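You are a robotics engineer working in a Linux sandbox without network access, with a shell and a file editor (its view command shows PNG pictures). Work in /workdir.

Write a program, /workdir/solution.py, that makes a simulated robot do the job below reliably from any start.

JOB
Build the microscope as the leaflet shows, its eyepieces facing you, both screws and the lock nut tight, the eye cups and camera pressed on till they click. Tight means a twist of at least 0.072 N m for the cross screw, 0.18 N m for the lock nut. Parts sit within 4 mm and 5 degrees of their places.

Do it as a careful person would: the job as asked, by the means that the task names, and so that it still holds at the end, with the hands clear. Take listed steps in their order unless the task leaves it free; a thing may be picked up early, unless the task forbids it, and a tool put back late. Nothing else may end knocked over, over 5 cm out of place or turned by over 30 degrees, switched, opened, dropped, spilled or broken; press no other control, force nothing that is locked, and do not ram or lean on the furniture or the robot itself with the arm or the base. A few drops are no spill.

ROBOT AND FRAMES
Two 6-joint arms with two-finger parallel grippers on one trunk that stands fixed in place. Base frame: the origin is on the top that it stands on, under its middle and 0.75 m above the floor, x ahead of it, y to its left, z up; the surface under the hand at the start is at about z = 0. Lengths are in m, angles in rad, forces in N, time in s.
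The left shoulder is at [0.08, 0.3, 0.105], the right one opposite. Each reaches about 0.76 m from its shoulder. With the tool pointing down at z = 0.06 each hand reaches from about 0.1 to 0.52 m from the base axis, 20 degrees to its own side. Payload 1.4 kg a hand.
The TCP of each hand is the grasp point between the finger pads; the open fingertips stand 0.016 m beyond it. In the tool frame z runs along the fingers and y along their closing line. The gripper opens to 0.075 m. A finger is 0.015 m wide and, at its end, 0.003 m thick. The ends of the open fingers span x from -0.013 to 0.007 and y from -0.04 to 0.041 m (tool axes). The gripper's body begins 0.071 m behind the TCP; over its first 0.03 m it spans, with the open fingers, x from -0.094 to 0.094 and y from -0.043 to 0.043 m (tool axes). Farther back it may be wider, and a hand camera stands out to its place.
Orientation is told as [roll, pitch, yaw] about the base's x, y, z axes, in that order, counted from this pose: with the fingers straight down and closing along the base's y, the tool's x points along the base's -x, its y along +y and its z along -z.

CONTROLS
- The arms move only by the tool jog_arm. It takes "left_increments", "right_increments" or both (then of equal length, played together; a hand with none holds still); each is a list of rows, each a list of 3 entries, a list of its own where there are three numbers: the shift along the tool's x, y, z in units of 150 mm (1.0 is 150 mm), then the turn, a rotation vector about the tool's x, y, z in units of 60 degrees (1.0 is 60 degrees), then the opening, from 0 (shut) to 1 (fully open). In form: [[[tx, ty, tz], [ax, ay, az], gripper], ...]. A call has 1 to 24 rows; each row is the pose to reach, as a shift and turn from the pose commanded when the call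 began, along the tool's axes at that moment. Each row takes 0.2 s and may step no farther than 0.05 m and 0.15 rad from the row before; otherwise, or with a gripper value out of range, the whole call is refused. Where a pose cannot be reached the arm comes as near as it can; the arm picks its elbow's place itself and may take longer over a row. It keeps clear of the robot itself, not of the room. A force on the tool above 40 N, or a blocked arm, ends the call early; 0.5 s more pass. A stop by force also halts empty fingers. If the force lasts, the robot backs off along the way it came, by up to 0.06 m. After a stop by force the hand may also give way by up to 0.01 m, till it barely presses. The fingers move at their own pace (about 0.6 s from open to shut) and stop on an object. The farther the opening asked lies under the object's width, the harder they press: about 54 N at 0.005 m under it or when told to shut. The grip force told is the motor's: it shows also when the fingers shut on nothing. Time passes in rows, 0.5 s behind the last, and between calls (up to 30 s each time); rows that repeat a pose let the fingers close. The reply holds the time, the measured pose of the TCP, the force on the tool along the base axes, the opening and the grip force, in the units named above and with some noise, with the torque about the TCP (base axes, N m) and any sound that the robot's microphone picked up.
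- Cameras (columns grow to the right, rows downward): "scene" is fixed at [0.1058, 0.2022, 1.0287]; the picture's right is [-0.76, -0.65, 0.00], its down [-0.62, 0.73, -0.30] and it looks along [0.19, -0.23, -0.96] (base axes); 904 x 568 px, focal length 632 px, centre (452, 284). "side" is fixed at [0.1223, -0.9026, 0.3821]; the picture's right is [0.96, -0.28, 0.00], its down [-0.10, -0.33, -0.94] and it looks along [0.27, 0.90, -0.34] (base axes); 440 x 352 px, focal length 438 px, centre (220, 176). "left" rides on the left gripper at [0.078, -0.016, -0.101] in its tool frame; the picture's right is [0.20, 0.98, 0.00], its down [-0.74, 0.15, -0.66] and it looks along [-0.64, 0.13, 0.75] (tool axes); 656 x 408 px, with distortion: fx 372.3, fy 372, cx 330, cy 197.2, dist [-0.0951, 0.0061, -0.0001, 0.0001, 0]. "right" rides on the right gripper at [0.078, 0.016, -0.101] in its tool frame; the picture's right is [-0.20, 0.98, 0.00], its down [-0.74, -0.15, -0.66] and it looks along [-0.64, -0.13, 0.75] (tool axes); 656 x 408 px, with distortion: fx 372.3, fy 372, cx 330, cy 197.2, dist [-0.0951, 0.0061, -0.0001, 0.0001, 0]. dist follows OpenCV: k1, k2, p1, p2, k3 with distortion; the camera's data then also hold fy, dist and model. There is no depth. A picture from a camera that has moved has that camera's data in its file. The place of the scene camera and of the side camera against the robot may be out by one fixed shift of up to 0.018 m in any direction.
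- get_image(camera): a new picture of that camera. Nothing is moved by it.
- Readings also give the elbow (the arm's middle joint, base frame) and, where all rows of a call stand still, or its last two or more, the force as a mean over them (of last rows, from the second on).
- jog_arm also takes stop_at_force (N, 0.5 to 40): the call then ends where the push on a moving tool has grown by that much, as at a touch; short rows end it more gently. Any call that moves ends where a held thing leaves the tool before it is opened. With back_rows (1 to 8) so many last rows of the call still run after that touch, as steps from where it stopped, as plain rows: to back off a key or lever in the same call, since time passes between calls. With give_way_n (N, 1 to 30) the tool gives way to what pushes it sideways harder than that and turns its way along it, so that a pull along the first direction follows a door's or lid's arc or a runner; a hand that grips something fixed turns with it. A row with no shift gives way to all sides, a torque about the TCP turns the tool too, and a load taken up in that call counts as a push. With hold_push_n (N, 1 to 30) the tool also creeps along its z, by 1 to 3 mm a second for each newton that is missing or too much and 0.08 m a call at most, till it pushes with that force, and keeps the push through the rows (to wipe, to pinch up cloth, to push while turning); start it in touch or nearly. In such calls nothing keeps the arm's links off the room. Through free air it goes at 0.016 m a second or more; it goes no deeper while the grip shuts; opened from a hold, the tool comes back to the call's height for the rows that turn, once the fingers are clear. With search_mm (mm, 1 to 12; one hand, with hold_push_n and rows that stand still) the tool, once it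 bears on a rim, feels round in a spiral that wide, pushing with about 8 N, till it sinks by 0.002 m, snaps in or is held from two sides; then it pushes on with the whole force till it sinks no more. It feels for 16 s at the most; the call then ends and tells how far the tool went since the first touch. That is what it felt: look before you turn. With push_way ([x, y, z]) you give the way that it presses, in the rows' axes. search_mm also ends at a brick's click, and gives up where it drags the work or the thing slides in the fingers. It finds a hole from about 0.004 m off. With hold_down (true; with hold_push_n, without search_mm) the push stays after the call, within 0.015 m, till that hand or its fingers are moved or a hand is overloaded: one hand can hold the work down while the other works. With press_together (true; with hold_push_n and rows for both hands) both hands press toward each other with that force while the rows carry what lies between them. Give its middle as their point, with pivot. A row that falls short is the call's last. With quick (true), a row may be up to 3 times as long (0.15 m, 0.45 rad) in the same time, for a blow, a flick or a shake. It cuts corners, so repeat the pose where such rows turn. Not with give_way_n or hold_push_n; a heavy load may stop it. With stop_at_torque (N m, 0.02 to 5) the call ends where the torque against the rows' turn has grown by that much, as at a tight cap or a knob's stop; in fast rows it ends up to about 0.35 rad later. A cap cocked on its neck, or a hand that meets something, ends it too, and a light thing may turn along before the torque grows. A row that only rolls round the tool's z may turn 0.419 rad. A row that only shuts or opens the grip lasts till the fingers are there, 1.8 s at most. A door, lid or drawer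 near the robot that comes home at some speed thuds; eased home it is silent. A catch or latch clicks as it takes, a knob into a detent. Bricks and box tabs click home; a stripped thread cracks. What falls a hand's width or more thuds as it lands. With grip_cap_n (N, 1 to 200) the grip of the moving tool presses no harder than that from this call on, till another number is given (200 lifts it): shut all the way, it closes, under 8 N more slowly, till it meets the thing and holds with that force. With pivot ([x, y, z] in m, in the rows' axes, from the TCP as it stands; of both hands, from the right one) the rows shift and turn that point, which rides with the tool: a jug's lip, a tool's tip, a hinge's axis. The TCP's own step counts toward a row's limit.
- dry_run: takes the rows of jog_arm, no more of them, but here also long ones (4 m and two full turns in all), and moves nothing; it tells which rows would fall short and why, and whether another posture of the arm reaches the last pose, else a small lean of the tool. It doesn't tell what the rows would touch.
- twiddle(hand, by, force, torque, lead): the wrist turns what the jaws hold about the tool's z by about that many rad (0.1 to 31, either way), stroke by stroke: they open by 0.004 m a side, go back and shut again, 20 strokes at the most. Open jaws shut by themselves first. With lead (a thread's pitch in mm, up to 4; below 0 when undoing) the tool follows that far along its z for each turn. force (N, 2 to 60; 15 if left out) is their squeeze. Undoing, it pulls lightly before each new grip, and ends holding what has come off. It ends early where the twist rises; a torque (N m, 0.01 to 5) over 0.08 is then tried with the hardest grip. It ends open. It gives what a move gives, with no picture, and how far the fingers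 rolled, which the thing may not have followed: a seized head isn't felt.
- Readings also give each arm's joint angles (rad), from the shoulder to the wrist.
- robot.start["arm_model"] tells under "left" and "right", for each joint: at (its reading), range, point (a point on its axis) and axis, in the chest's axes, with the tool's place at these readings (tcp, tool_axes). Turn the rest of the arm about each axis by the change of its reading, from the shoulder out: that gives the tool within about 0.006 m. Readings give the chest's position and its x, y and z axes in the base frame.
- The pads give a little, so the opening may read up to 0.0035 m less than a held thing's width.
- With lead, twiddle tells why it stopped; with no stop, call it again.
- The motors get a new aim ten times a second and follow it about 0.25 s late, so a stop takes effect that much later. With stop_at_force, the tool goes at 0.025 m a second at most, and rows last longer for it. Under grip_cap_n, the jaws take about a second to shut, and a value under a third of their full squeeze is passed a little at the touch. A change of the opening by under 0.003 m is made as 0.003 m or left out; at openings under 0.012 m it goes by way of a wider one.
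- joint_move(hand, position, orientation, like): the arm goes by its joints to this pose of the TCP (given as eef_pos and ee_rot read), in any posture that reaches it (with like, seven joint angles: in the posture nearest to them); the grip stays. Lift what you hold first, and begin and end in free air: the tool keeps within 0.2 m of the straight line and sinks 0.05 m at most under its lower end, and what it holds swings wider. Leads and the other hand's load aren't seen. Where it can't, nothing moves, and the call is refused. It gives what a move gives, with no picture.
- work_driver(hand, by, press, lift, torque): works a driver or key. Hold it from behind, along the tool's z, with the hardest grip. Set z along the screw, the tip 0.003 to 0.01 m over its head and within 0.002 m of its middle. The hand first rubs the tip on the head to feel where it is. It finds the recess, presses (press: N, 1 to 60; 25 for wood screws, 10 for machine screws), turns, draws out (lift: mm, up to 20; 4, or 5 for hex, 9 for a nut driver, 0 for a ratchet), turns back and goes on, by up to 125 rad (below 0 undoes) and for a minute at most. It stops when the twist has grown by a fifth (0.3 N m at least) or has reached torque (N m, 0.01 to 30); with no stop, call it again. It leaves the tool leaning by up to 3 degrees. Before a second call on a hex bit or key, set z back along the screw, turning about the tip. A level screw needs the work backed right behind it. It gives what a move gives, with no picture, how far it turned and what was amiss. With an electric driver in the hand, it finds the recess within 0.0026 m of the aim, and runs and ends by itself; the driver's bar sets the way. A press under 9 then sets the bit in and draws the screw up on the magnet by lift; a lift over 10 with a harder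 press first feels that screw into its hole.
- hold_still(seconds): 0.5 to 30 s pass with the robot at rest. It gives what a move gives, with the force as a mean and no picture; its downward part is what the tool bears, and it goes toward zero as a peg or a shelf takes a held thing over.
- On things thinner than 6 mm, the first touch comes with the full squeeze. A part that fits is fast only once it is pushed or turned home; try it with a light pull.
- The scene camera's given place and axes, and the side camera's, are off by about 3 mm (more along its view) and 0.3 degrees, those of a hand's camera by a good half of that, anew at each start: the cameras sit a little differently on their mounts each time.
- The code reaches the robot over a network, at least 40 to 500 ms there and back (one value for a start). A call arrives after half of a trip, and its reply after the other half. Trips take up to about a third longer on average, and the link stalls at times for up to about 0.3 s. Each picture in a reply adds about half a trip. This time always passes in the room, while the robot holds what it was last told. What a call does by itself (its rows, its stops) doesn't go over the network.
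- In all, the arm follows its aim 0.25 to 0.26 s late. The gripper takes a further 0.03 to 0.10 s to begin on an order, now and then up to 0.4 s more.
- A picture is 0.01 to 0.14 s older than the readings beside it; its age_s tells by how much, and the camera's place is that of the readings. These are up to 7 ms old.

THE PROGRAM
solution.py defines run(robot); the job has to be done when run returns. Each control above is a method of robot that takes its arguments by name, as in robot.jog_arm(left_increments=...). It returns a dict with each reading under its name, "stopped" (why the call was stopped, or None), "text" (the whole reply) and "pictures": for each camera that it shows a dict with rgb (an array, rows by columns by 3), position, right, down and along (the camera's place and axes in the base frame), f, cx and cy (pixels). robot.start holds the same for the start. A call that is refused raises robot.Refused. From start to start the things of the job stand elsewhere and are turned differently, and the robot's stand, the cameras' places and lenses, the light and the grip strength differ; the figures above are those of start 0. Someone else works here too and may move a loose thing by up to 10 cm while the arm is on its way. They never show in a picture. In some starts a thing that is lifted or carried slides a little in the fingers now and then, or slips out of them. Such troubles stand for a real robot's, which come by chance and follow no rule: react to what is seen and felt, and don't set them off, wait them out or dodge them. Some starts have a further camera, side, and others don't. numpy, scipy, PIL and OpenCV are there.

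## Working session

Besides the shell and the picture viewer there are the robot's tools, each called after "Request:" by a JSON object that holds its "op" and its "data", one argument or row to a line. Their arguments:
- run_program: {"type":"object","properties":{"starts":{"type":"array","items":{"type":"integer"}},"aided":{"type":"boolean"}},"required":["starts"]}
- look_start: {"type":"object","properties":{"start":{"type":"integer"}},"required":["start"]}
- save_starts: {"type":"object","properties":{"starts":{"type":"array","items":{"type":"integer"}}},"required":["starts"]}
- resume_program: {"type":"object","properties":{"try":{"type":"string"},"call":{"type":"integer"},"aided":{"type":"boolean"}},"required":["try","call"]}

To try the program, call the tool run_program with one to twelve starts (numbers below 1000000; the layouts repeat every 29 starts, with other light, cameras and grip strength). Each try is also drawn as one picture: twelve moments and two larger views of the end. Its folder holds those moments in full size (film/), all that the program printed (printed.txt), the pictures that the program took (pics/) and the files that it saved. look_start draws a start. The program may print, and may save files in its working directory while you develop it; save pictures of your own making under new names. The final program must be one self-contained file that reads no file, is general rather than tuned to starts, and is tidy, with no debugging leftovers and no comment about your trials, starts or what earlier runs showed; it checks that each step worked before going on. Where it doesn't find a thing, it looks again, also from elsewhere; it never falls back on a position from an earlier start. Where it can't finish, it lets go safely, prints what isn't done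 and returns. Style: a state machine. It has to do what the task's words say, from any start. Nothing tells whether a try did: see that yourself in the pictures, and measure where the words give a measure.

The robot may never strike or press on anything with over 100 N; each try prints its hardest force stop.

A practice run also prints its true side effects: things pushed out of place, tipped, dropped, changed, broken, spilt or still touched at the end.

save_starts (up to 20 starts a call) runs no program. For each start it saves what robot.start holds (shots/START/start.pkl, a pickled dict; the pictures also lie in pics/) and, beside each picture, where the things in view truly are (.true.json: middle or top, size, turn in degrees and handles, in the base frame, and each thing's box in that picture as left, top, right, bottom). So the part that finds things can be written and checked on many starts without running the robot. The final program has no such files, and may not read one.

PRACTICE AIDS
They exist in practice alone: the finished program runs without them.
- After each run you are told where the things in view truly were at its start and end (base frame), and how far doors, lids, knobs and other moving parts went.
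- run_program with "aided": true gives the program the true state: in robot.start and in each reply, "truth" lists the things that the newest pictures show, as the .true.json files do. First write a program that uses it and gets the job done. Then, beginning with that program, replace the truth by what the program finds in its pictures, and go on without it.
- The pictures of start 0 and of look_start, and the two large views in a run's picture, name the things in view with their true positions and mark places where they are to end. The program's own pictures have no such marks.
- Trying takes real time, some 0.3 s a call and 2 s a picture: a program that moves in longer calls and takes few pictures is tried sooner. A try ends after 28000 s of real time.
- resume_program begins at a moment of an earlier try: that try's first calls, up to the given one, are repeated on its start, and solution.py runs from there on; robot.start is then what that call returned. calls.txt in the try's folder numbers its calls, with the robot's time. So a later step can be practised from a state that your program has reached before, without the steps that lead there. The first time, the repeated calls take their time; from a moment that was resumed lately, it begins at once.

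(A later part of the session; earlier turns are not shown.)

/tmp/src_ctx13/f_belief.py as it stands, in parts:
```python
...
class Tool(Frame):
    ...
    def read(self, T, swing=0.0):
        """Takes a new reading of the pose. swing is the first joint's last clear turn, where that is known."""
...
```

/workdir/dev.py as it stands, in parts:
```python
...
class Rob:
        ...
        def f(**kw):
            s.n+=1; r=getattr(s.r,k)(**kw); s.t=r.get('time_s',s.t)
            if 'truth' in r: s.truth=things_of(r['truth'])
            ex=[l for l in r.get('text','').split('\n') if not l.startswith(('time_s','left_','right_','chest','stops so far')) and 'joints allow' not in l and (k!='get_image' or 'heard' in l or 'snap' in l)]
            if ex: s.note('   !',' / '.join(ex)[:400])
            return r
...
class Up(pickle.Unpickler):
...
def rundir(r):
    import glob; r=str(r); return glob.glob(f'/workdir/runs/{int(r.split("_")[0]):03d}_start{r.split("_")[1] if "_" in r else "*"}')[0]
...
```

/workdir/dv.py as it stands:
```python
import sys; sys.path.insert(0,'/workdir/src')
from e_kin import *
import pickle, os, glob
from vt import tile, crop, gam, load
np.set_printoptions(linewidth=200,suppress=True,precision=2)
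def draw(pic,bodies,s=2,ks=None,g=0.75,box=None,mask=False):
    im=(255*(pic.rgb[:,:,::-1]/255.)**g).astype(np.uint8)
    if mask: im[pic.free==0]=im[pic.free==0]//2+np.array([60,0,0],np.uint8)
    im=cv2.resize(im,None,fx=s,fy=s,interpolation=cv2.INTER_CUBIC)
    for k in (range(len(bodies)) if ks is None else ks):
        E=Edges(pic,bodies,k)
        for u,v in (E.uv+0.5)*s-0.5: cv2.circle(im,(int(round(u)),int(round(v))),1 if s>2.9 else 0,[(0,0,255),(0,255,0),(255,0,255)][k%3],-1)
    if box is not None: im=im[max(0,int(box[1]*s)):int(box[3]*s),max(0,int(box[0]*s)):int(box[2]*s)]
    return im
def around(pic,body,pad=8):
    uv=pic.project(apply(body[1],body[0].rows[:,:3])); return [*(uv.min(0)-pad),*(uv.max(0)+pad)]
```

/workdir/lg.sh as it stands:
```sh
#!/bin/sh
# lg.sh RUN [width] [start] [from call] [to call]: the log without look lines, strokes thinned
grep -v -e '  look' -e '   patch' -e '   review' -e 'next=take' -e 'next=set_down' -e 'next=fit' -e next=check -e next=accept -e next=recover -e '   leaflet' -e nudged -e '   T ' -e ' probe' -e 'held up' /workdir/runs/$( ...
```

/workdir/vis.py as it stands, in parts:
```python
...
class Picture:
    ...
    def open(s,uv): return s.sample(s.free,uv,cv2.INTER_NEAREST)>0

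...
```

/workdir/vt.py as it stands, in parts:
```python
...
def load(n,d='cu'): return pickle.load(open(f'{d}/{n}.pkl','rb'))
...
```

View /workdir/v/b.png

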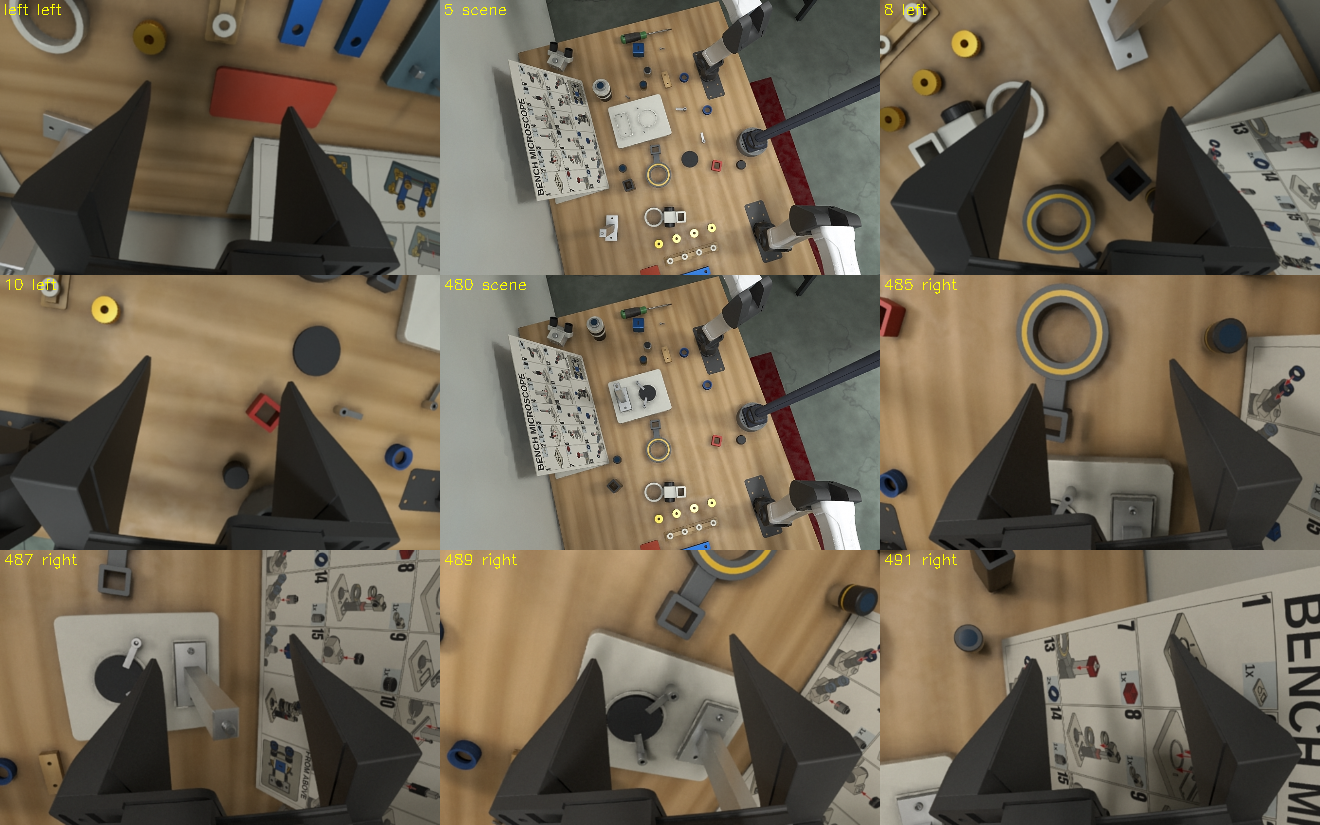

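```bash
cd /workdir && cat src/g_world.py
```

```text
from f_belief import *
# ---------------------------------------------------------------------------------------------
# The things on the table, followed from picture to picture.

HOVER = 17 * MM
SEEN, LIKELY, SURE = 0.45, 1.3, 1.55


def on_table(T, metres, degrees):
    """The covariance of a thing that rests on the table and may slide and turn there."""
    A = adjoint(inv(T) @ shift(T[0, 3], T[1, 3], 0))
    return A @ spread((metres, metres, 0.05 * MM), np.array([0.03, 0.03, degrees])) @ A.T


def loosely(shape, metres, degrees):
    """The covariance of a thing that may shift any way and turn about its middle."""
    A = adjoint(pose(shape.centre))
    return A @ spread(metres, degrees) @ A.T


def misheading(base):
    """The turn that makes the base face the robot."""
    return (math.pi / 2 - yaw_of(base.T)) % (2 * math.pi) - math.pi


class Thing(Frame):
    """A part or fixture.

    grain is the finest pixel size at which its kind has been checked and worth the best match found then.
    play is how it may move in its seat, and rise the way by which it comes free."""

    def __init__(self, belief, kind):
        super().__init__(belief, None, np.eye(4), np.zeros((6, 6)))
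        self.kind, self.shape, self.known, self.grain, self.worth = kind, kind.shape, False, math.inf, 0.0
        self.play, self.rise = np.zeros((6, 6)), UP * HOVER

    @property
    def loose(self):
        return self.parent is None and not any(getattr(other, "parent", None) is self for other in self.belief.members)

    @property
    def spins(self):
        return self.play[5, 5] > (2 * DEG) ** 2

    def spin(self):
        """The covariance of an unnoticed turn in its seat."""
        return np.diag(np.eye(6)[5] * self.play[5, 5])

    def put(self, T, metres, degrees):
        self.reset(None, T, on_table(T, metres, degrees if self.kind.folds or T[2, 2] < 0.9 else 0.1))
        self.known, self.rise = True, UP * HOVER

    def relabel(self, T):
        """Takes a pose that leaves the thing alike as its pose."""
        A, P = adjoint(inv(T) @ self.T), self.belief.P
        self.local = self.local @ inv(self.T) @ T
        P[self.slot] = A @ P[self.slot]
        P[:, self.slot] = P[:, self.slot] @ A.T

    def nudged(self):
        """The covariance of an unnoticed push or slip."""
        if self.parent is None:
            return on_table(self.T, 5 * MM, 6 if self.kind.folds or self.T[2, 2] < 0.9 else 0.1)
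        return loosely(self.shape, 3 * MM, np.array([4, 4, 6 if self.kind.folds else 0.1]))


class View:
    """A picture, the camera that took it, and how well each thing was seen in it."""

    def __init__(self, picture, camera):
        self.picture, self.camera = picture, camera
        self.quality, self.amount = {}, {}

    def shows(self, thing):
        return self.quality.get(thing, 0.0) > SEEN

    def lacks(self, thing, quality=SEEN):
        return thing in self.quality and self.amount[thing] > 20 and self.quality[thing] <= quality


ROBOT = [(STAND, np.eye(4))] + [(ARM_FOOT, shift(x, y, 0)) for x, y, _ in ROOT.values()]


def note(*words):
    pass


def desc(stance):
    return ""


class Table:
    """A map of where the table has been seen bare, where something unknown lies on it, and how smooth it has looked."""

    CELL, CORNER, SIZE, CLUTTER = 5 * MM, np.array([-0.06, -0.9]), (160, 300), 0.028

    def __init__(self):
        self.points = np.c_[np.indices(self.SIZE).reshape(2, -1).T * self.CELL + self.CORNER, np.zeros(np.prod(self.SIZE))]
        self.bare, self.taken = np.zeros(self.SIZE, bool), np.zeros(self.SIZE, bool)
        self.room, self.smoothness = np.ones(self.SIZE), np.zeros(self.SIZE, int)

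    def spacing(self, mask):
        return cv2.distanceTransform(mask.astype(np.uint8), cv2.DIST_L2, 5).clip(0, 200) * self.CELL

    def around(self, things):
        """The cells under and next to these things."""
        named = np.zeros(self.SIZE, np.uint8)
        for thing in things:
            cells = (apply(thing.T, thing.kind.skin)[:, :2] - self.CORNER) / self.CELL
            cv2.fillConvexPoly(named, cv2.convexHull(np.round(cells[:, ::-1]).astype(np.int32)), 1)
        return self.spacing(named == 0) <= 0.02

    def mark(self, bare, taken, marred, things):
        self.smoothness = np.clip(self.smoothness + np.where(marred, -2, bare).reshape(self.SIZE), -3, 1)
        self.bare |= bare.reshape(self.SIZE)
        self.taken = (self.taken | taken.reshape(self.SIZE)) & ~self.around(things)
        self.room = self.spacing(self.bare | ~self.taken)

    def vacate(self, thing):
        """Where a part has stood, another can stand."""
        self.smoothness[self.around([thing])] = 1

    def distances(self, points):
        """How far points are from the table and from the unknown things on it."""
        i, j = np.clip(np.round((points[:, :2] - self.CORNER) / self.CELL).astype(int), 0, np.array(self.SIZE) - 1).T
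        return np.minimum(points[:, 2], np.hypot(self.room[i, j], np.maximum(points[:, 2] - self.CLUTTER, 0)))

    def clear_points(self, radius):
        x, y, _ = self.points.T
        return self.points[(self.spacing(self.smoothness > 0).ravel() > radius) & (x > 0.05) & (x < 0.62)][::3]

    def shun(self, point):
        self.smoothness[(np.linalg.norm(self.points[:, :2] - point[:2], axis=1) < 0.02).reshape(self.SIZE)] = -3


class World:
    def __init__(self, start):
        self.belief = Belief()
        self.tools = {hand: Tool(self.belief, hand, inverse(hand, told_pose(start, hand))) for hand in HANDS}
        self.cameras = {hand: tool.camera for hand, tool in self.tools.items()}
        self.cameras["scene"] = Frame(self.belief, None, camera_pose(start["pictures"]["scene"]), spread(10 * MM, 0.5))
        self.things = [Thing(self.belief, kind) for kind in [BASE, *(step.kind for step in STEPS), BLOCK, LEAFLET, LEAFLET]]
        self.base, self.table, self.refused, self.clicked = self.things[0], Table(), [], False
        self.mirages = []
        self.rng = np.random.default_rng(0)
        self.blanks = {hand: Picture(start["pictures"][hand]) for hand in HANDS}

    def listen(self, reply):
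        self.clicked |= any(line.startswith("heard") and ("click" in line or "snap" in line) for line in reply["text"].splitlines())

    def refuses(self, hand, q):
        """Whether an attempt has failed at about these joint angles."""
        return any(hand == other and np.abs(q - p).max() < 0.2 for other, p in self.refused)

    def doubt_in(self, thing):
        """Gives up a thing's place. It will take a better match to find it there again."""
        thing.known = False
        self.mirages.append((thing.kind, thing.T[:3, 3]))

    def worth_needed(self, kind, T):
        count = sum(other is kind and norm(place - T[:3, 3]) < 0.02 for other, place in self.mirages)
        return min(LIKELY + 0.08 * count, SURE)

    def doubtful(self):
        return [thing for thing in self.movable() if thing.worth < SURE]

    def known(self):
        return [thing for thing in self.things if thing.known]

    def movable(self):
        return [thing for thing in self.known() if thing.loose and thing.kind.grips]

    def built(self):
        return [thing for thing in self.known() if thing is self.base or isinstance(thing.parent, Thing)]

    def coming(self, kind):
        """The shapes and poses of the parts that are still to be built on before the last one of a kind is fetched."""
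        poses, bodies = {"base": self.base.T @ rz(misheading(self.base) * self.askance())}, []
        for step in STEPS[:max(k for k, step in enumerate(STEPS) if step.kind is kind)]:
            poses[step.name] = poses[step.carrier] @ step.seat
            bodies.append((step.kind.shape, poses[step.name]))
        return bodies[len(self.built()) - 1:]

    def askance(self):
        """Whether the base has to be turned to face the robot."""
        return abs(misheading(self.base)) > 16 * DEG

    def may_hold(self, place):
        """Whether a place is near enough to the base for a part of its kit to lie there."""
        return abs(place[1] - self.base.T[1, 3]) < 0.52 if self.base.known else place[1] < 0.45

    def unknown_height(self):
        """How high the tallest part stands that has not been found."""
        return max([t.shape.high[2] for t in self.things[:-3] if not t.known], default=0.0)

    def hide_fingers(self, picture, hand, opening):
        for hull in finger_hulls(hand, opening):
            picture.cover(apply(inv(self.cameras[hand].local), hull), 4, picture.free)

    def blank(self, hand, opening):
        """A picture that only tells which part of a hand camera's view the fingers leave free."""
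        picture = copy.copy(self.blanks[hand])
        picture.free = picture.free.copy()
        self.hide_fingers(picture, hand, opening)
        return picture

    def view(self, data, name):
        """Makes a view of a camera's picture, with the robot masked out."""
        picture, camera = Picture(data), self.cameras[name]
        back = inv(camera.T)
        for hand, tool in self.tools.items():
            if hand == name:
                self.hide_fingers(picture, hand, tool.width)
            else:
                picture.cover_balls(moved(back, tool.balls(tool.q, tool.width)))
        return View(picture, camera)

    def fit(self, view, thing, extra=0.0):
        back = inv(view.camera.T)
        bodies = [(t.shape, t.T) for t in [thing] + [t for t in view.amount if t is not thing and t.known]] + ROBOT
        return Fit(view.picture, [(shape, back @ T) for shape, T in bodies], thing.doubt(view.camera) + extra)

    def observe(self, view, thing, steady=False):
        """Fits a thing to a view and corrects the belief by it. A steady thing is sought farther off only if it isn't seen."""
        best, tool = self.fit(view, thing), view.camera.parent
        view.amount[thing] = best.amount
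        if best.amount < 6:
            return
        may_stray = best.amount > (60 if thing is self.base else 15) and not isinstance(thing.parent, Thing)
        if best.solve().quality < (SEEN if steady else 0.7) and may_stray:
            wide = self.fit(view, thing, thing.nudged()).solve()
            moves = best.edges.jacobian(view.picture, best.guess) @ (wide.x - best.x)
            if wide.quality > max(best.quality + 0.15, 0.7 if steady else 0.55) and np.abs(moves).max() > 2.5:
                note("  nudged", thing.kind.name, best.quality, wide.quality, wide.x)
                thing.loosen(thing.nudged())
                if tool and not any(view.shows(t) and t.parent is not tool for t in view.quality):
                    tool.loosen(6 * tool.wobble())
                best = wide
        view.quality[thing] = best.quality if best.misfit < 40 else 0.0
        if view.shows(thing):
            self.belief.observe(thing.against(view.camera)[1], *best.information())

    def seek(self, view, thing, poses, doubt):
        """Tries a thing that is seen badly, together with what rides on it, at other poses against its parent."""
        local, group = thing.local, [thing] + [t for t in view.amount if t.parent is thing]
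        carried = [adjoint(inv(t.T) @ thing.T) for t in group]
        share = (thing.doubt(thing.parent) + doubt) @ np.linalg.pinv(thing.doubt(view.camera) + doubt)
        now = np.average([view.quality.get(t, 0.0) for t in group], weights=[view.amount.get(t, 0.0) + 1 for t in group])
        found = [(max(0.55, now + 0.15), None)]
        for thing.local in poses:
            fits = [self.fit(view, t, A @ doubt @ A.T) for t, A in zip(group, carried)]
            seen = [fit.solve() for fit in fits if fit.amount > 15]
            if seen:
                quality = np.average([fit.quality for fit in seen], weights=[fit.amount for fit in seen])
                found.append((quality, thing.local @ nudge(share @ fits[0].x) if fits[0] in seen else thing.local))
        quality, T = max(found, key=lambda f: f[0])
        thing.local = local if T is None else T
        note("  sought", thing.kind.name, now, max([f[0] for f in found[1:]], default=0), twist(inv(local) @ thing.local))
        if T is not None:
            thing.loosen(doubt)
            for t in group:
                self.observe(view, t)

    def follow(self, view, steady=None):
        """Fits the known things to a view, the plainest first."""
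        back = inv(view.camera.T)
        view.amount = {t: 0.0 for t in self.known() if view.picture.may_show(apply(back @ t.T, t.shape.centre), t.shape.radius)}
        amounts = {t: self.fit(view, t).amount * (3 if t.kind is BASE else 1) for t in view.amount if t.kind is not LEAFLET}
        for thing in sorted(amounts, key=lambda t: -amounts[t]):
            self.observe(view, thing, thing is steady)
        return view
```

```bash
cd /workdir && python3 - <<'EOF'
from dev import *
import glob
for run in ('66_24','65_10'):
  ns=sorted(int(f.split('/')[-1][:-2]) for f in glob.glob(rundir(run)+'/o/*.z') if f.split('/')[-1][:-2].isdigit())
  for n in ns:
    w,d,name=Up(io.BytesIO(zlib.decompress(open(f'{rundir(run)}/o/{n}.z','rb').read()))).load()
    T=w.tools['left'].T
    if name=='left' and T[1,3]>0.25: print(run,n,np.round(T[:3,3],2),np.round(d['position'],2))
  print([np.round(t.T[:2,3],2) for t in w.things[-2:] if t.known])
EOF
```

```text
66_24 500 [0.43 0.26 0.13] [0.45 0.25 0.26]
66_24 506 [0.47 0.34 0.13] [0.5  0.33 0.26]
66_24 508 [0.26 0.25 0.13] [0.28 0.24 0.26]
66_24 510 [0.36 0.33 0.13] [0.39 0.32 0.26]
66_24 522 [0.25 0.33 0.13] [0.28 0.32 0.26]
[array([ 0.54, -0.2 ]), array([ 0.56, -0.18])]
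[array([ 0.54, -0.3 ]), array([0.55, 0.51])]
```

```bash
cd /workdir && sed -n 1,14p t50.py | cut -c1-220; python3 - <<'EOF'
import glob,re
seen={}
for f in sorted(glob.glob('/workdir/runs/0[56]*_start*/log.txt')):
    if int(f.split('/')[3][:3])<57: continue
    s=int(f.split('start')[1].split('/')[0]); G=[]
    for l in open(f):
        if '   leaflet' in l:
            v=[float(x) for x in re.findall(r'-?[\d.]+(?:e-?\d+)?',l.split('leaflet')[1])]; G.append(v)
    if G: seen[s%29]=(s,G)
for k in sorted(seen):
    s,G=seen[k]; ok=[g for g in G if g[1]>=1.2]
    far=[g for g in G if g[1]<1.2 and g[0]>0.55 and all(abs(g[3]-o[3])>0.35 for o in ok)]
    print(k,s,'ok',[(round(g[2],2),round(g[3],2),round(g[4])) for g in ok],'far',[(round(g[0],2),round(g[2],2),round(g[3],2)) for g in far][:5])
EOF
```

```text
# offline whole-job plan with an ideal robot from a survey checkpoint: t50.py 63_29 ...
from dev import *
import dev,glob,sys,o_job,k_hands,l_fit,m_turn,n_base,j_arm
LOG=[]
def nt(*a):
    if a[0] in('errand','errand staging','TROUBLE','facing','swing','pressing','straighten'): LOG.append(' '.join(map(fmt,a)))
for m in MODS:
    if hasattr(sys.modules[m],'note'): sys.modules[m].note=nt
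class All(dict):
    def get(s,k,d=None): return 1.0
class FV:
    quality=All(); amount=All()
    def shows(s,t): return True
    def lacks(s,t,q=0): return False
0 29 ok [(0.54, -0.09, 1), (0.52, 0.64, 1)] far []
1 30 ok [(0.53, -0.4, 1), (0.56, 0.44, -7)] far []
2 31 ok [(0.53, 0.57, 0), (0.55, -0.14, 0)] far []
3 32 ok [(0.54, 0.4, -1), (0.54, -0.37, 0)] far []
4 33 ok [(0.54, -0.1, -1), (0.53, 0.64, 0)] far []
5 34 ok [(0.53, -0.39, 0), (0.55, 0.41, -7)] far []
6 6 ok [(0.54, -0.08, 0), (0.58, -0.08, 0)] far []
7 36 ok [(0.54, -0.29, 0), (0.54, 0.47, 0)] far []
8 8 ok [(0.54, -0.09, 0), (0.53, 0.68, 0)] far []
9 9 ok [(0.48, -0.08, 0), (0.53, -0.07, -1)] far []
10 10 ok [(0.52, -0.3, 0), (0.55, 0.51, -2)] far []
11 11 ok [(0.55, -0.38, 2), (0.54, 0.39, 0)] far []
12 12 ok [(0.53, -0.41, 0), (0.55, 0.4, 0)] far []
13 13 ok [(0.54, -0.2, 0), (0.53, 0.58, -3)] far []
14 14 ok [(0.51, -0.09, -4), (0.48, 0.65, 1)] far [(0.63, 0.51, -0.55)]
15 15 ok [(0.55, 0.4, -1), (0.55, -0.4, 0)] far []
16 45 ok [(0.54, -0.09, 0), (0.52, 0.65, 1)] far []
17 46 ok [(0.53, -0.5, 0), (0.53, 0.28, 0)] far []
18 47 ok [(0.54, -0.39, 0), (0.56, 0.43, -6)] far []
19 19 ok [(0.53, 0.28, 0), (0.54, -0.48, 0)] far []
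20 49 ok [(0.54, -0.48, 0), (0.53, 0.17, 3)] far []
21 50 ok [(0.55, -0.39, 0), (0.56, 0.38, -1)] far []
22 51 ok [(0.54, -0.08, 0), (0.52, 0.62, 1)] far []
23 52 ok [(0.54, -0.09, -1)] far [(0.97, 0.58, 0.54), (0.79, 0.58, 0.62)]
24 24 ok [(0.54, -0.2, 1), (0.56, -0.18, 0)] far [(0.76, 0.56, 0.58), (0.61, 0.58, -0.67)]
25 54 ok [(0.53, -0.1, 0), (0.53, 0.67, 4)] far []
26 55 ok [(0.55, -0.09, 0)] far [(0.98, 0.57, 0.53), (0.85, 0.55, 0.64), (0.79, 0.49, -0.65)]
27 56 ok [(0.55, -0.3, 0), (0.53, 0.48, 2)] far []
28 57 ok [(0.56, 0.4, 0), (0.56, -0.39, 0)] far []
```

```bash
cd /workdir && sed -n 1,/'def search('/p src/k_hands.py
```

```text
from j_arm import *
# ---------------------------------------------------------------------------------------------
# Looking, picking and putting.

POSTURES = [rz(heading * DEG) @ ry(-lean * DEG) @ DOWN @ rz(roll * DEG)
            for heading in range(0, 360, 20) for lean in (0, 15, 30, 45) for roll in (0, 45, -45, 90, -90, 135, -135, 180)
            if lean or not roll]
LOOKOUTS = np.array([(0.5, 0.3), (0.2, 0.3), (0.18, 0.1), (0.45, 0.1), (0.47, -0.12), (0.17, -0.1), (0.18, -0.29), (0.48, -0.3)])


class Hands:
    def __init__(self, robot):
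        self.robot, self.world = robot, World(robot.start)
        self.arms = {hand: Arm(robot, self.world, hand) for hand in HANDS}

    def look(self, camera, steady=None):
        reply = self.robot.get_image(camera=camera)
        data = reply["pictures"][camera]
        self.world.listen(reply)
        if camera in self.arms:
            self.arms[camera].read_picture(data)
        view = self.world.follow(self.world.view(data, camera), steady)
        for thing in self.world.built():
            if thing.spins and view.lacks(thing):
                self.world.seek(view, thing, [thing.local @ rz(a * DEG) for a in (-6, 6, -14, 14, -24, 24, -36, 36)], thing.spin())
        return view

    def look_at_load(self, arm, steady=False):
        """Looks at the held thing, which may have slid or swung between the pads."""
        thing, spot = arm.held, arm.grasp.spot
        view, size = self.look(arm.hand, thing if steady else None), min(thing.shape.radius, 0.035)
        if view.quality.get(thing, 1.0) < (SEEN if steady else 0.55) and thing.kind is not SCREW:
            down, A = -arm.tool.T[2, :3] * (1, 0, 1), adjoint(inv(thing.local) @ pose(spot))
            poses = [pose(down * drop * size) @ about(spot, ry(angle * DEG)) @ thing.local
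                     for drop in (0, 0.25, 0.5) for angle in (0, -12, 12, -24, 24)]
            self.world.seek(view, thing, poses, A @ spread(np.array([0.12 * size, 0.5 * MM, 0.12 * size]), np.array([3, 5, 3])) @ A.T)
        return view

    def park(self, hand):
        arm = self.arms[hand]
        if np.abs(arm.tool.q - PARK[hand]).max() > 0.1:
            arm.travel(PARK[hand], FULL, self.world.unknown_height())

    def park_both(self):
        for hand in sorted(HANDS, key=lambda hand: -norm(self.arms[hand].tool.q - PARK[hand])):
            self.park(hand)

    def use(self, hand):
        self.park(OTHER[hand])
        return self.arms[hand]

    def viewpoint(self, hand, point, distances, wish, floor=0.0):
        """Joints at which the hand's camera looks at a point. wish gives a cost for the line of sight."""
        tool, options = self.world.tools[hand], []
        space = Space(self.world, hand, [(t.shape, t.T) for t in self.world.known()], True, floor)
        ray = MOUNT[hand][:3, :3] @ unit(np.array([0, -0.18, 1]))
        for k, distance in enumerate(distances):
            for R in POSTURES:
                T = pose(point) @ R @ pose(-MOUNT[hand][:3, 3] - ray * distance)
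                q = tool.rough_joints(T) if T[2, 3] > floor + 0.03 else None
                if joint_room(q) > 0.1 and not self.world.refuses(hand, q):
                    options.append((wish(R[:3, :3] @ ray) + 0.15 * norm(q - tool.q) + 0.2 * k, len(options), q))
        return next((q for _, _, q in sorted(options)[:150] if min(space.gaps(q, FULL)) > 0.02), None)

    def inspect(self, point, wish, hand="right", distances=(0.17, 0.21, 0.26)):
        """Looks at a point from near by with a hand's camera."""
        q = self.viewpoint(hand, point, distances, wish)
        if q is not None:
            self.use(hand).travel(q, FULL)
        return self.look(hand)

    def search(self, camera, fallen=False):
```

```bash
cd /workdir && ./lg.sh 66 150 45 1180 1330 | head -60
```

```text
1187 hover [-1.1 -0.6 22.3|0.1 -0.4 -0.0] [0.4 0.3 0.4|0.2 0.2 0.5] [-1.5 1.4 2.1]
1189 seen [-0.2 -0.7 -5.9|-0.2 -1.2 -0.1] [-0.5 2.1 0.6] 17.25
1191 seen [0.1 -0.4 -15.9|-0.4 -0.5 -0.1] [-0.3 1.6 -0.7] 9
1193 seen [0.2 -0.6 -19.9|-0.5 -0.3 -0.4] [-1.5 0.1 4.3] 2.5
1197 result 0.8036 75.29 [-0.3 -0.2 0.8|-0.5 -0.1 0.0] [1.1 1.1 0.7|1.4 1.4 0.1]
1197 == left eye cup next=plan t=2214 cpu=130
1197 == left eye cup next=fetch t=2214 cpu=130
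1197 errand left eye cup eye cup True r c0.7 l20 w34 h15 z18 r c1.6 l20 w34 h17 z18 b1.0 [0.252 -0.0525]
1208    ! stopped in row 1 (right hand): the held thing left the tool
1208 grip eye cup 0.0296 [-0.7 0.5 0.3|-0.1 -0.3 -0.1]
1212   sought eye cup 0.4654 0.6548 [3.0 0.2 -1.5|1.1 -1.5 -0.1]
1212 load eye cup 0.6688 [-2.2 -0.4 3.3|-1.0 -1.6 0.3]
1217 hover [0.4 -0.0 10.3|-0.5 -0.3 0.4] [0.7 0.2 0.5|0.5 0.4 3.0] [-0.8 -1.1 0.2]
1219 seen [1.5 -0.4 -4.4|-0.2 -3.0 1.7] [-1.3 -1 -0.5] 5.25
1221 seen [0.6 -0.7 -4.3|0.7 -4.3 1.5] [-2.5 0.8 3.4] 5
1223    ! heard: thud
1225 result 0.3394 193.9 [0.0 0.0 0.0|0.0 0.0 0.0] [1.5 1.5 1.5|2.0 2.0 0.1]
1227   sought eye cup 0.2409 0.3534 [0.0 0.0 0.0|0.0 0.0 0.0]
1227 result 0.2409 195.3 [0.0 0.0 0.0|0.0 0.0 0.0] [1.5 1.5 1.5|2.0 2.0 0.1]
1230   sought eye cup 0.2072 0.2625 [0.0 0.0 0.0|0.0 0.0 0.0]
1230 result 0.2072 160.2 [0.0 0.0 0.0|0.0 0.0 0.0] [1.5 1.5 1.5|2.0 2.0 0.1]
1232   sought eye cup 0.2952 0.321 [0.0 0.0 0.0|0.0 0.0 0.0]
1232 result 0.2952 124.1 [0.0 0.0 0.0|0.0 0.0 0.0] [1.5 1.5 1.5|2.0 2.0 0.1]
1232 == left eye cup next=straighten t=2268 cpu=135
1234 result 0.5608 147.2 [0.1 -0.3 -0.3|-0.2 0.1 -7.8] [0.2 0.2 0.2|0.1 0.2 0.3]
1234 straighten binocular head [0.1 -0.3 -0.3|-0.2 0.1 -7.8] r c3.3 l57 w28 h68^ z47
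1244 grip binocular head 0.0281 [0.3 0.4 -0.0|-0.3 -0.1 -0.2]
1246 straightened [-0.7 0.1 -0.8|-0.6 0.3 -0.5] [-0.8 1.9 -0.3]
1252 result 0.756 208.6 [-0.6 -0.2 -0.8|-0.5 -0.0 -0.3] [0.4 0.4 0.4|0.2 0.3 0.3]
1252 == left eye cup next=plan t=2293 cpu=138
1253 result 0.2706 130.8 [0.0 0.0 0.0|0.0 0.0 0.0] [1.5 1.5 1.5|2.0 2.0 0.1]
1256   sought eye cup 0.3012 0.5367 [0.0 0.0 0.0|0.0 0.0 0.0]
1256 result 0.3012 145.8 [0.0 0.0 0.0|0.0 0.0 0.0] [1.5 1.5 1.5|2.0 2.0 0.1]
1259   sought eye cup 0.2132 0.4042 [0.0 0.0 0.0|0.0 0.0 0.0]
1259 result 0.2132 155.2 [0.0 0.0 0.0|0.0 0.0 0.0] [1.5 1.5 1.5|2.0 2.0 0.1]
1262   sought eye cup 0.3425 0.3696 [0.0 0.0 0.0|0.0 0.0 0.0]
1262 result 0.3425 187.4 [0.0 0.0 0.0|0.0 0.0 0.0] [1.5 1.5 1.5|2.0 2.0 0.1]
1262 == left eye cup next=press t=2317 cpu=140
1262 pressing r c0.6 l20 w34 h13 z18 0.2693
1270 pressed 5 [0.0 -0.0 -0.0|-0.0 -0.0 0.0] [0.0521 0.0566 0.0443] [-3.51 -12.1 -1.87] [-1.1 0.1 1]
1273 result 0.2584 196.8 [0.0 -0.0 -0.0|-0.0 -0.0 0.0] [1.7 1.7 1.7|2.0 2.0 0.2]
1275   sought eye cup 0.3122 0.3327 [0.0 0.0 0.0|0.0 0.0 0.0]
1275 result 0.3122 198.8 [0.0 -0.0 -0.0|-0.0 -0.0 0.0] [1.7 1.7 1.7|2.0 2.0 0.2]
1278   sought eye cup 0.2208 0.3033 [0.0 0.0 0.0|0.0 0.0 0.0]
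1278 result 0.2208 163.1 [0.0 -0.0 -0.0|-0.0 -0.0 0.0] [1.7 1.7 1.7|2.0 2.0 0.2]
1280   sought eye cup 0.3761 0.328 [0.0 0.0 0.0|0.0 0.0 0.0]
1280 result 0.3761 186.3 [0.0 -0.0 -0.0|-0.0 -0.0 0.0] [1.7 1.7 1.7|2.0 2.0 0.2]
1280 == left eye cup next=press t=2346 cpu=143
1280 pressing r c0.6 l20 w34 h13 z18 0.2677
1287 pressed 5 [0.0 0.0 -0.0|-0.0 -0.0 0.0] [0.0345 0.0135 0.0325] [-3.64 -12.4 -1.94] [-0.3 -1.7 -2.5]
1290 result 0.2296 197.7 [0.0 0.0 -0.0|-0.0 -0.0 0.0] [1.8 1.8 1.8|2.0 2.0 0.2]
1292   sought eye cup 0.252 0.367 [0.0 0.0 0.0|0.0 0.0 0.0]
1292 result 0.252 197.9 [0.0 0.0 -0.0|-0.0 -0.0 0.0] [1.8 1.8 1.8|2.0 2.0 0.2]
1295   sought eye cup 0.2317 0.2829 [0.0 0.0 0.0|0.0 0.0 0.0]
1295 result 0.2317 163.4 [0.0 0.0 -0.0|-0.0 -0.0 0.0] [1.8 1.8 1.8|2.0 2.0 0.2]
1297   sought eye cup 0.3148 0.4385 [0.0 0.0 0.0|0.0 0.0 0.0]
1297 result 0.3148 186.4 [0.0 0.0 -0.0|-0.0 -0.0 0.0] [1.8 1.8 1.8|2.0 2.0 0.2]
1297 == left eye cup next=press t=2374 cpu=146
1297 pressing r c0.6 l20 w34 h13 z18 0.2682
1305 pressed 5 [-0.0 0.0 0.0|-0.0 0.0 -0.0] [0.0115 -0.015 0.0135] [-4.33 -12.7 -2.59] [-1.2 0.9 1.7]
```

```bash
cd /workdir && cat src/l_fit.py
```

```text
from k_hands import *
# ---------------------------------------------------------------------------------------------
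# Fitting a held part into or over its seat.


class Fitting:
    ASIDE = np.array([(0, 0), (0, 0), (0.9, 0), (-0.9, 0), (0, 0.9), (0, -0.9), (0, 0)]) * MM

    def __init__(self, hands, step, carrier, stance):
        self.hands, self.world, self.step, self.carrier, self.stance = hands, hands.world, step, carrier, stance
        self.arm = hands.arms[stance.hand]
        self.thing, self.view = self.arm.held, None
        self.seat = step.seat @ min(step.kind.turns, key=lambda turn: norm(carrier.T @ step.seat @ turn - stance.T))

    @property
    def axis(self):
        return (self.carrier.T @ self.seat)[:3, 2]

    def goal(self, height, aside=(0, 0)):
        return self.carrier.T @ self.seat @ shift(*aside, height) @ ry(self.step.tilt) @ inv(self.thing.local)

    def offset(self):
        return twist(inv(self.carrier.T @ self.seat) @ self.thing.T)

    def look(self):
        """Near its seat, a part's shadow may be taken for it."""
        self.view = self.hands.look_at_load(self.arm, True)

    def slipped(self):
        slip = twist(self.thing.local @ self.stance.grip.T)
        return norm(slip[:3]) > 7 * MM or abs(slip[4]) > 12 * DEG

    def look_in_touch(self):
        """The wrist bends under a load, and the part may slide in the fingers."""
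        tool = self.arm.tool
        tool.loosen(40 * tool.wobble())
        self.thing.loosen(loosely(self.thing.shape, 0.4 * MM, 0.7))
        self.carrier.loosen(self.carrier.play / 2)
        self.look()
        tool.loosen(40 * tool.wobble())

    def is_below(self, height):
        """Whether the part is seen to be in line with its seat and lower than a height."""
        self.look_in_touch()
        offset = self.offset()
        note("seen", offset - [0, 0, self.step.depth, 0, 0, 0], self.arm.force, height * 1000)
        strayed = self.carrier.spins and (self.view.lacks(self.carrier, 0.35) or offset[2] < -4 * MM)
        return offset[2] < height and norm(offset[:2]) < 4 * MM and not strayed

    def insert(self):
        arm, step = self.arm, self.step
        self.world.clicked = False
        arm.travel(arm.joints_for(self.goal(step.depth + HOVER)))
        view = self.hands.look_at_load(arm)
        note("load", self.thing.kind.name, view.quality.get(self.thing, 0.0), twist(self.thing.local @ self.stance.grip.T))
        if not view.lacks(self.thing, 0.3) and not self.slipped():
            arm.settle(self.goal(step.depth + HOVER), 2 * MM, self.thing.local[:3, 3], self.axis)
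            if step.tilt:
                return self.dip()
            free = arm.force
            for attempt, aside in enumerate(self.ASIDE):
                self.hover(aside)
                if (arm.force - free) @ self.axis > 11:
                    break
                if self.enter(attempt) and self.slide():
                    return
                self.back_off(9 * MM)
                if self.slipped():
                    break
            self.back_off(HOVER)
        if self.slipped():
            raise Trouble("the %s has slid in the fingers" % step.name)
        self.world.refused.append((arm.hand, arm.tool.q))
        raise Trouble("the %s does not go in" % step.name)

    def back_off(self, height):
        self.arm.glide([pose(self.axis * max(self.step.depth + height - self.offset()[2], height / 2)) @ self.arm.tool.T], 4 * MM)
        self.look_in_touch()

    def hover(self, aside):
        arm, depth = self.arm, self.step.depth
        arm.glide([self.goal(depth + 5 * MM, aside)], 4 * MM)
        for k in range(3):
            self.look()
            if k and norm(self.offset()[:2] - aside) < 0.45 * MM:
                break
            arm.settle(self.goal(depth + 2.7 * MM, aside), 0.3 * MM, self.thing.local[:3, 3], self.axis)
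        note("hover", self.offset(), np.sqrt(np.diag(self.thing.doubt(self.carrier))), arm.force)

    def dip(self):
        """Dips the low edge of a flat part into its seat and pushes it against the seat's wall, which centres it."""
        self.hover(np.array([-2.5, 0]) * MM)
        self.arm.keep_aim(self.arm.tool.T)
        self.arm.glide([self.goal(self.step.depth + z * MM, (x * MM, 0)) for x, z in ((-2.5, -0.3), (0, -1.3), (3, -2.5))], 1 * MM)
        self.look_in_touch()
        note("dipped", self.offset(), self.arm.force)

    def enter(self, attempt):
        """Brings the part's end into the seat. A part that stops on the rim is moved round on it, unless the seat would spin."""
        arm, step = self.arm, self.step
        way = min(step.depth - step.short, 5 * MM)
        arm.keep_aim(arm.tool.T)
        arm.glide([pose(self.axis * (step.depth - way - 2 * MM - self.offset()[2])) @ arm.tool.T], 1.5 * MM)
        note("probe", self.offset() - [0, 0, step.depth, 0, 0, 0], arm.force)
        height = step.depth - 0.55 * way
        if self.is_below(height):
            return True
        if self.carrier.spins and self.axis[2] < 0.9 or self.stance.grip.squash:
            return False
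        self.wiggle(2 * MM)
        if self.is_below(height):
            return True
        if self.stance.grip.T[2, 3] < 45 * MM and step.depth > 10.5 * MM or attempt > 4:
            self.feel_round(3)
            return self.is_below(height)
        return False

    def wiggle(self, radius):
        """Moves the part round in small circles under the light push that it has."""
        arm, (x, y) = self.arm, (self.carrier.T @ self.seat)[:3, :2].T
        turns = [(radius * min(k / 6, 1, (19 - k) / 2), k * math.pi / 4) for k in range(1, 20)]
        arm.play([pose(r * (x * math.cos(a) + y * math.sin(a))) @ arm.aim for r, a in turns])
        note("wiggled")

    def feel_round(self, millimetres):
        arm = self.arm
        arm.play([arm.aim] * 2, hold_push_n=6, push_way=(arm.aim[:3, :3].T @ -self.axis).tolist(), search_mm=millimetres)
        arm.aim = arm.told

    def slide(self):
        """Takes the part the rest of the way, and tells whether it got there. A long seat guides the part by itself."""
        arm, step = self.arm, self.step
        while self.offset()[2] > step.short + 0.018:
            height = self.offset()[2]
            arm.glide([pose(-self.axis * min(0.03, height - step.short - 0.008)) @ arm.tool.T], 6 * MM)
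            self.look_in_touch()
            note("slid", self.offset(), arm.force)
            if self.offset()[2] > height - 5 * MM:
                return height < min(0.045, step.depth - 0.02)
        if step.depth > 0.03:
            arm.glide([pose(-self.axis * (self.offset()[2] + 2 * MM)) @ arm.tool.T], 3 * MM)
            self.look_in_touch()
            return True
        if self.offset()[2] > step.short + 8 * MM:
            arm.glide([self.goal(step.short + 5 * MM)], 3 * MM)
            if not self.is_below(step.short + 9 * MM):
                return False
        arm.glide([self.goal(step.short - 2 * MM)], 3 * MM)
        return self.is_below(step.short + (5 * MM if step.clicks else 2.5 * MM))

    def straighten(self):
        """Turns a part that is in its seat to the right heading."""
        for _ in range(3):
            place = apply(self.thing.T, (0, 0, 0))
            self.arm.glide([about(place, nudge(np.r_[0, 0, 0, -self.axis * self.offset()[5]])) @ self.arm.tool.T], 2 * MM)
            self.arm.keep_aim(self.arm.tool.T)
            self.look_in_touch()
            note("straightened", self.offset(), self.arm.force)
            if abs(self.offset()[5]) < 1 * DEG:
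                break

    def let_go(self):
        """A part that spins would be turned by a wrist that springs back, so the hand first eases off."""
        arm, step = self.arm, self.step
        if step.spins:
            arm.glide([pose(self.axis * 0.5 * MM) @ arm.tool.T])
        self.hands.release(arm, self.stance, self.carrier)
        step.place(self.thing, self.carrier)
        self.hands.withdraw(arm, self.stance)


class Pressing:
    """Presses a part that sits on the head home with the fingertips."""

    OPENING, FORCES = 26 * MM, (5, 9, 13, 17, 21, 25, 29)

    def __init__(self, hands, step, thing):
        self.hands, self.step, self.thing, self.astray = hands, step, thing, False
        stances = Planner(hands.world, thing).in_place()
        if not stances:
            raise Stuck("no hand has room to press the %s" % step.name)
        stance = min(stances, key=lambda s: s.cost + 10 * max(0.05 - self.room(s), 0) + 2 * abs((s.T @ s.grip.T)[:3, 2] @ thing.parent.T[:3, 0]))
        note("pressing", desc(stance), self.room(stance))
        self.arm = hands.use(stance.hand)
        thing.relabel(stance.T)
        corners = apply(stance.grip.T, TIP_CORNERS)
        tip = np.average(corners, 0, np.exp(-corners[:, 2] / MM))
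        self.touch = pose(UP * thing.shape.high[2] - tip) @ stance.grip.T

    def room(self, stance):
        """How far the command stays from the joints' limits in a firm push."""
        tool = self.hands.world.tools[stance.hand]
        q = tool.rough_joints(stance.T @ shift(0, 0, 0.015) @ stance.grip.T)
        return -1.0 if q is None else joint_room(q + tool.leading(q, FINGERTIP, -24 * stance.T[:3, 2]))

    def goal(self, height):
        return self.thing.T @ shift(0, 0, height) @ self.touch

    def look(self):
        tool, head = self.arm.tool, self.thing.parent
        tool.loosen(40 * tool.wobble())
        head.loosen(head.play / 2)
        self.astray = self.hands.look(self.arm.hand).lacks(self.thing, 0.3)

    def run(self):
        """The fingertips creep ahead under the push, so each new try starts farther back."""
        arm, creep = self.arm, np.zeros(3)
        arm.travel(arm.joints_for(self.goal(HOVER + 8 * MM)), self.OPENING)
        for _ in range(3):
            aside = -creep * min(1, 11 * MM / (norm(creep) + 1e-9))
            for height, tolerance in ((12 * MM, 1.5 * MM), (4 * MM, 0.7 * MM)):
                self.hands.look(arm.hand)
                arm.glide([pose(aside) @ self.goal(height)], 5 * MM)
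                arm.settle(pose(aside) @ self.goal(height), tolerance, FINGERTIP, self.thing.T[:3, 2])
            creep = self.push(aside) - aside
            if self.hands.world.clicked or self.astray or norm(creep) < 6 * MM:
                break
        arm.glide([self.goal(HOVER + 8 * MM)])

    def push(self, aside):
        """Pushes harder and harder till the click is heard, and tells where on the part the fingertips were then.

        The push aims at the head's axis, or the head would spin."""
        arm, world = self.arm, self.hands.world
        start, axis, place = pose(aside) @ self.goal(-1 * MM), self.thing.T[:3, 2], self.thing.T[:3, 3]
        inward = unit((self.thing.parent.T[:3, 3] - apply(start, FINGERTIP)) * (1, 1, 0))
        way, against, pushes = inward * norm(axis[:2]) - UP * axis[2], np.zeros(3), []
        for force in self.FORCES:
            pushes += [arm.command(pose(against) @ start, way * (force - less)) for less in (4, 2, 0)]
            going = arm.play(pushes[-3:] + pushes[-1:] * 2)
            self.look()
            drift, spot = self.thing.T[:3, 3] - place, apply(arm.tool.T - self.goal(0), FINGERTIP)
            drift, spot = (v - axis * (axis @ v) for v in (drift, spot))
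            against -= 0.7 * drift
            note("pressed", force, self.step.offset(self.thing), drift * 1000, spot * 1000, arm.force)
            if world.clicked or self.astray or not going or max(norm(drift), norm(spot)) > 10 * MM:
                break
        arm.play(pushes[::-2] + [arm.command(pose(axis * height) @ start) for height in (0, 4 * MM, 10 * MM, 15 * MM)])
        return spot
```

```bash
cd /workdir && sed -n '/def vouches/,$p' src/k_hands.py; grep -n -A4 "^CUP" src/c_parts.py; python3 ov.py 66_45 1207 1212 1217 1219 1221 1223 -s 1.4 -k cup -c 0,0,300,240 | cut -c1-100
```

```text
    def vouches(self, view, thing):
        """Whether a near view shows a thing where it is believed to be. A screw is easily mistaken, so it is checked anew."""
        if thing.kind is SCREW and thing.loose and thing in view.quality:
            search = Search(self.world, view)
            if search.maps is not None:
                search.review(thing)
        return thing.known and view.shows(thing)

    def pick(self, thing, stance):
        arm = self.seize(thing, stance)
        arm.tool.load = thing.kind.mass
        if thing.T[2, 3] < 0.01:
            self.world.table.vacate(thing)
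        arm.glide([pose(thing.rise) @ arm.tool.T], 5 * MM)

    def seize(self, thing, stance):
        """Shuts the fingers on a thing. One that the coming hand sees badly is first checked from above."""
        arm, grip, middle = self.use(stance.hand), stance.grip.T, apply(stance.T, thing.shape.centre)
        thing.relabel(min((thing.T @ turn for turn in thing.kind.turns), key=lambda T: norm(T - stance.T)))

        def goal(back):
            return pose(stance.way * back) @ thing.T @ grip

        def check_place():
            if np.linalg.norm(apply(thing.T, thing.kind.skin) - apply(stance.T, thing.kind.skin), axis=1).max() > 8 * MM:
                raise Trouble("the %s has moved" % thing.kind.name)

        def seen(checked):
            view = self.look(arm.hand, thing if checked else None)
            found = view.quality.get(thing, 1.0) > 0.2 if checked else self.vouches(view, thing)
            check_place()
            return found

        def reach(back, tolerance):
            arm.settle(goal(back), tolerance)
            if norm((goal(back) - arm.tool.T)[:3, 3]) > tolerance + 3 * MM:
                self.world.refused.append((arm.hand, arm.joints_for(goal(0))))
                arm.glide([goal(stance.standoff)])
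                raise Trouble("the hand does not come to the %s" % thing.kind.name)

        grazing = unit((goal(0) @ MOUNT[arm.hand])[:3, 3] - middle)[2] < 0.45
        for checked in (True,) if grazing else (False, True):
            if checked and not self.vouches(self.inspect(middle, lambda ray: 2 * ray[2], arm.hand), thing):
                raise Lost(thing)
            check_place()
            arm.travel(arm.joints_for(goal(stance.standoff)), stance.opening)
            if seen(checked):
                break
            if checked or not thing.known:
                raise Lost(thing)
        reach(stance.standoff, 2 * MM)
        arm.glide([goal(14 * MM)])
        seen(True)
        reach(14 * MM, 1 * MM)
        arm.glide([goal(0)], 5 * MM)
        reach(0, 0.7 * MM)
        width = arm.grip(stance.grip.squash and stance.grip.width - stance.grip.squash, 200)
        note("grip", thing.kind.name, width, twist(inv(goal(0)) @ arm.tool.T))
        if abs(width - stance.grip.width + 1.3 * MM) > min(3.5 * MM, 0.16 * stance.grip.width):
            arm.grip(stance.opening)
            arm.glide([goal(stance.standoff)])
            raise Lost(thing)
        self.clasp(arm, thing, stance.grip)
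        return arm

    def clasp(self, arm, thing, grip):
        """Takes in that the closing fingers have centred the thing and squared it to themselves."""
        thing.attach(arm.tool)
        A = adjoint(inv(thing.local))
        thing.loosen(A @ spread(np.array([0.3, 3, 0.3]) * MM, np.array([2, 0.5, 2])) @ A.T)
        axes = np.eye(6)[[1, 3, 5]]
        arm.tool.measure(thing, axes @ twist(thing.local @ grip.T), np.diag([0.3 * MM, 0.5 * DEG, 0.5 * DEG]) ** 2, axes)
        arm.grasp, arm.holding = grip, arm.tool.width

    def release(self, arm, stance, parent):
        thing = arm.held
        thing.attach(parent)
        arm.tool.load = 0.0
        arm.grip(stance.opening)
        return thing

    def withdraw(self, arm, stance):
        T = arm.tool.T
        arm.glide([pose(stance.way * 8 * MM) @ T], 4 * MM)
        arm.glide([pose(stance.way * stance.standoff) @ T])

    def put(self, stance):
        """Sets the held thing down on the table."""
        arm = self.arms[stance.hand]
        thing = arm.held

        def goal(height):
            return pose(UP * height) @ stance.T @ inv(thing.local)

        arm.travel(arm.joints_for(goal(HOVER)))
        self.look_at_load(arm)
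        note("load", thing.kind.name, twist(thing.local @ stance.grip.T))
        arm.settle(goal(HOVER), 2 * MM)
        arm.glide([goal(4 * MM), goal(-1.5 * MM)], 4 * MM)
        note("put", thing.kind.name, twist(inv(stance.T) @ thing.T))
        miss = apply(thing.T - stance.T, thing.shape.centre)
        if miss[2] > 4 * MM or norm(miss[:2]) > 12 * MM:
            self.world.table.shun(apply(stance.T, thing.shape.centre))
            arm.glide([pose(UP * HOVER) @ arm.tool.T], 5 * MM)
            raise Trouble("the %s does not come down on the table" % thing.kind.name)
        self.release(arm, stance, None)
        thing.put(shift(*(thing.T - stance.T)[:2, 3], 0) @ stance.T, 1.5 * MM, 2 if thing.kind.folds else 0.1)
        self.withdraw(arm, stance)
        self.look(arm.hand)

    def put_away(self, arm, pick):
        """Sets the held thing down, as it now lies in the fingers, on a free spot near where it came from."""
        hold = copy.copy(pick)
        hold.grip = arm.grasp.shifted(inv(arm.held.local))
        for method, stance in ((Planner, hold), (TightPlanner, hold), (TightPlanner, pick)):
            planner = method(self.world, arm.held)
            errand = planner.transfer([stance], planner.spots(pick.T[:3, 3]))
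            if errand:
                return self.put(errand.goal)
        if pick.T[2, 3] > 0.01:
            raise Stuck("there is no place to put the %s down" % arm.held.kind.name)
        return self.put(pick)

    def lower_and_open(self):
        """The last resort: a held thing is lowered till it rests on something, and let go."""
        for arm in self.arms.values():
            if arm.held:
                drop = apply(arm.held.T, arm.held.kind.skin)[:, 2].min()
                arm.glide([shift(0, 0, -drop) @ arm.tool.T], 5 * MM, stop_at_force=10)
                self.forget(arm.held)
116:CUP = Kind("eye cup", [Solid(BLUE, (0, 16), d=34, bore=27.7, bevel=1), Solid(BLUE, (10, 12), d=28.6, bore=19.6)], 0, 0.01,
117-           pinch((0, 0, 9), [0], 34, spots=((0, 10),), squash=2.7), blur=0.6)
118-TUBE = Kind("camera tube", [Solid(STEEL, (0, 33.7), d=30, bevel=1), Solid(BLACK, (33.7, 41), d=21.6, bevel=1)], 0, 0.04,
119-            pinch((0, 0, 23), [0], 30))
120-CAMERA = Kind("camera", [
1207 base:116/0.82 cup:186/0.64 space:96/0.37 tube:59/0.65 colum:29/0.60 lamp:23/0.44 clip:14/0.51 s
1212 cup:117/0.47 eyepi:83/0.80 head:62/0.65
1217 cup:134/0.57 head:108/0.65 eyepi:41/0.90 eyepi:31/0.90
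1219 cup:123/0.58 head:111/0.65 eyepi:47/0.61 eyepi:44/0.77
1221 cup:121/0.57 head:111/0.67 eyepi:45/0.67 eyepi:52/0.88
1223 cup:121/0.57 head:111/0.67 eyepi:45/0.67 eyepi:52/0.88
```

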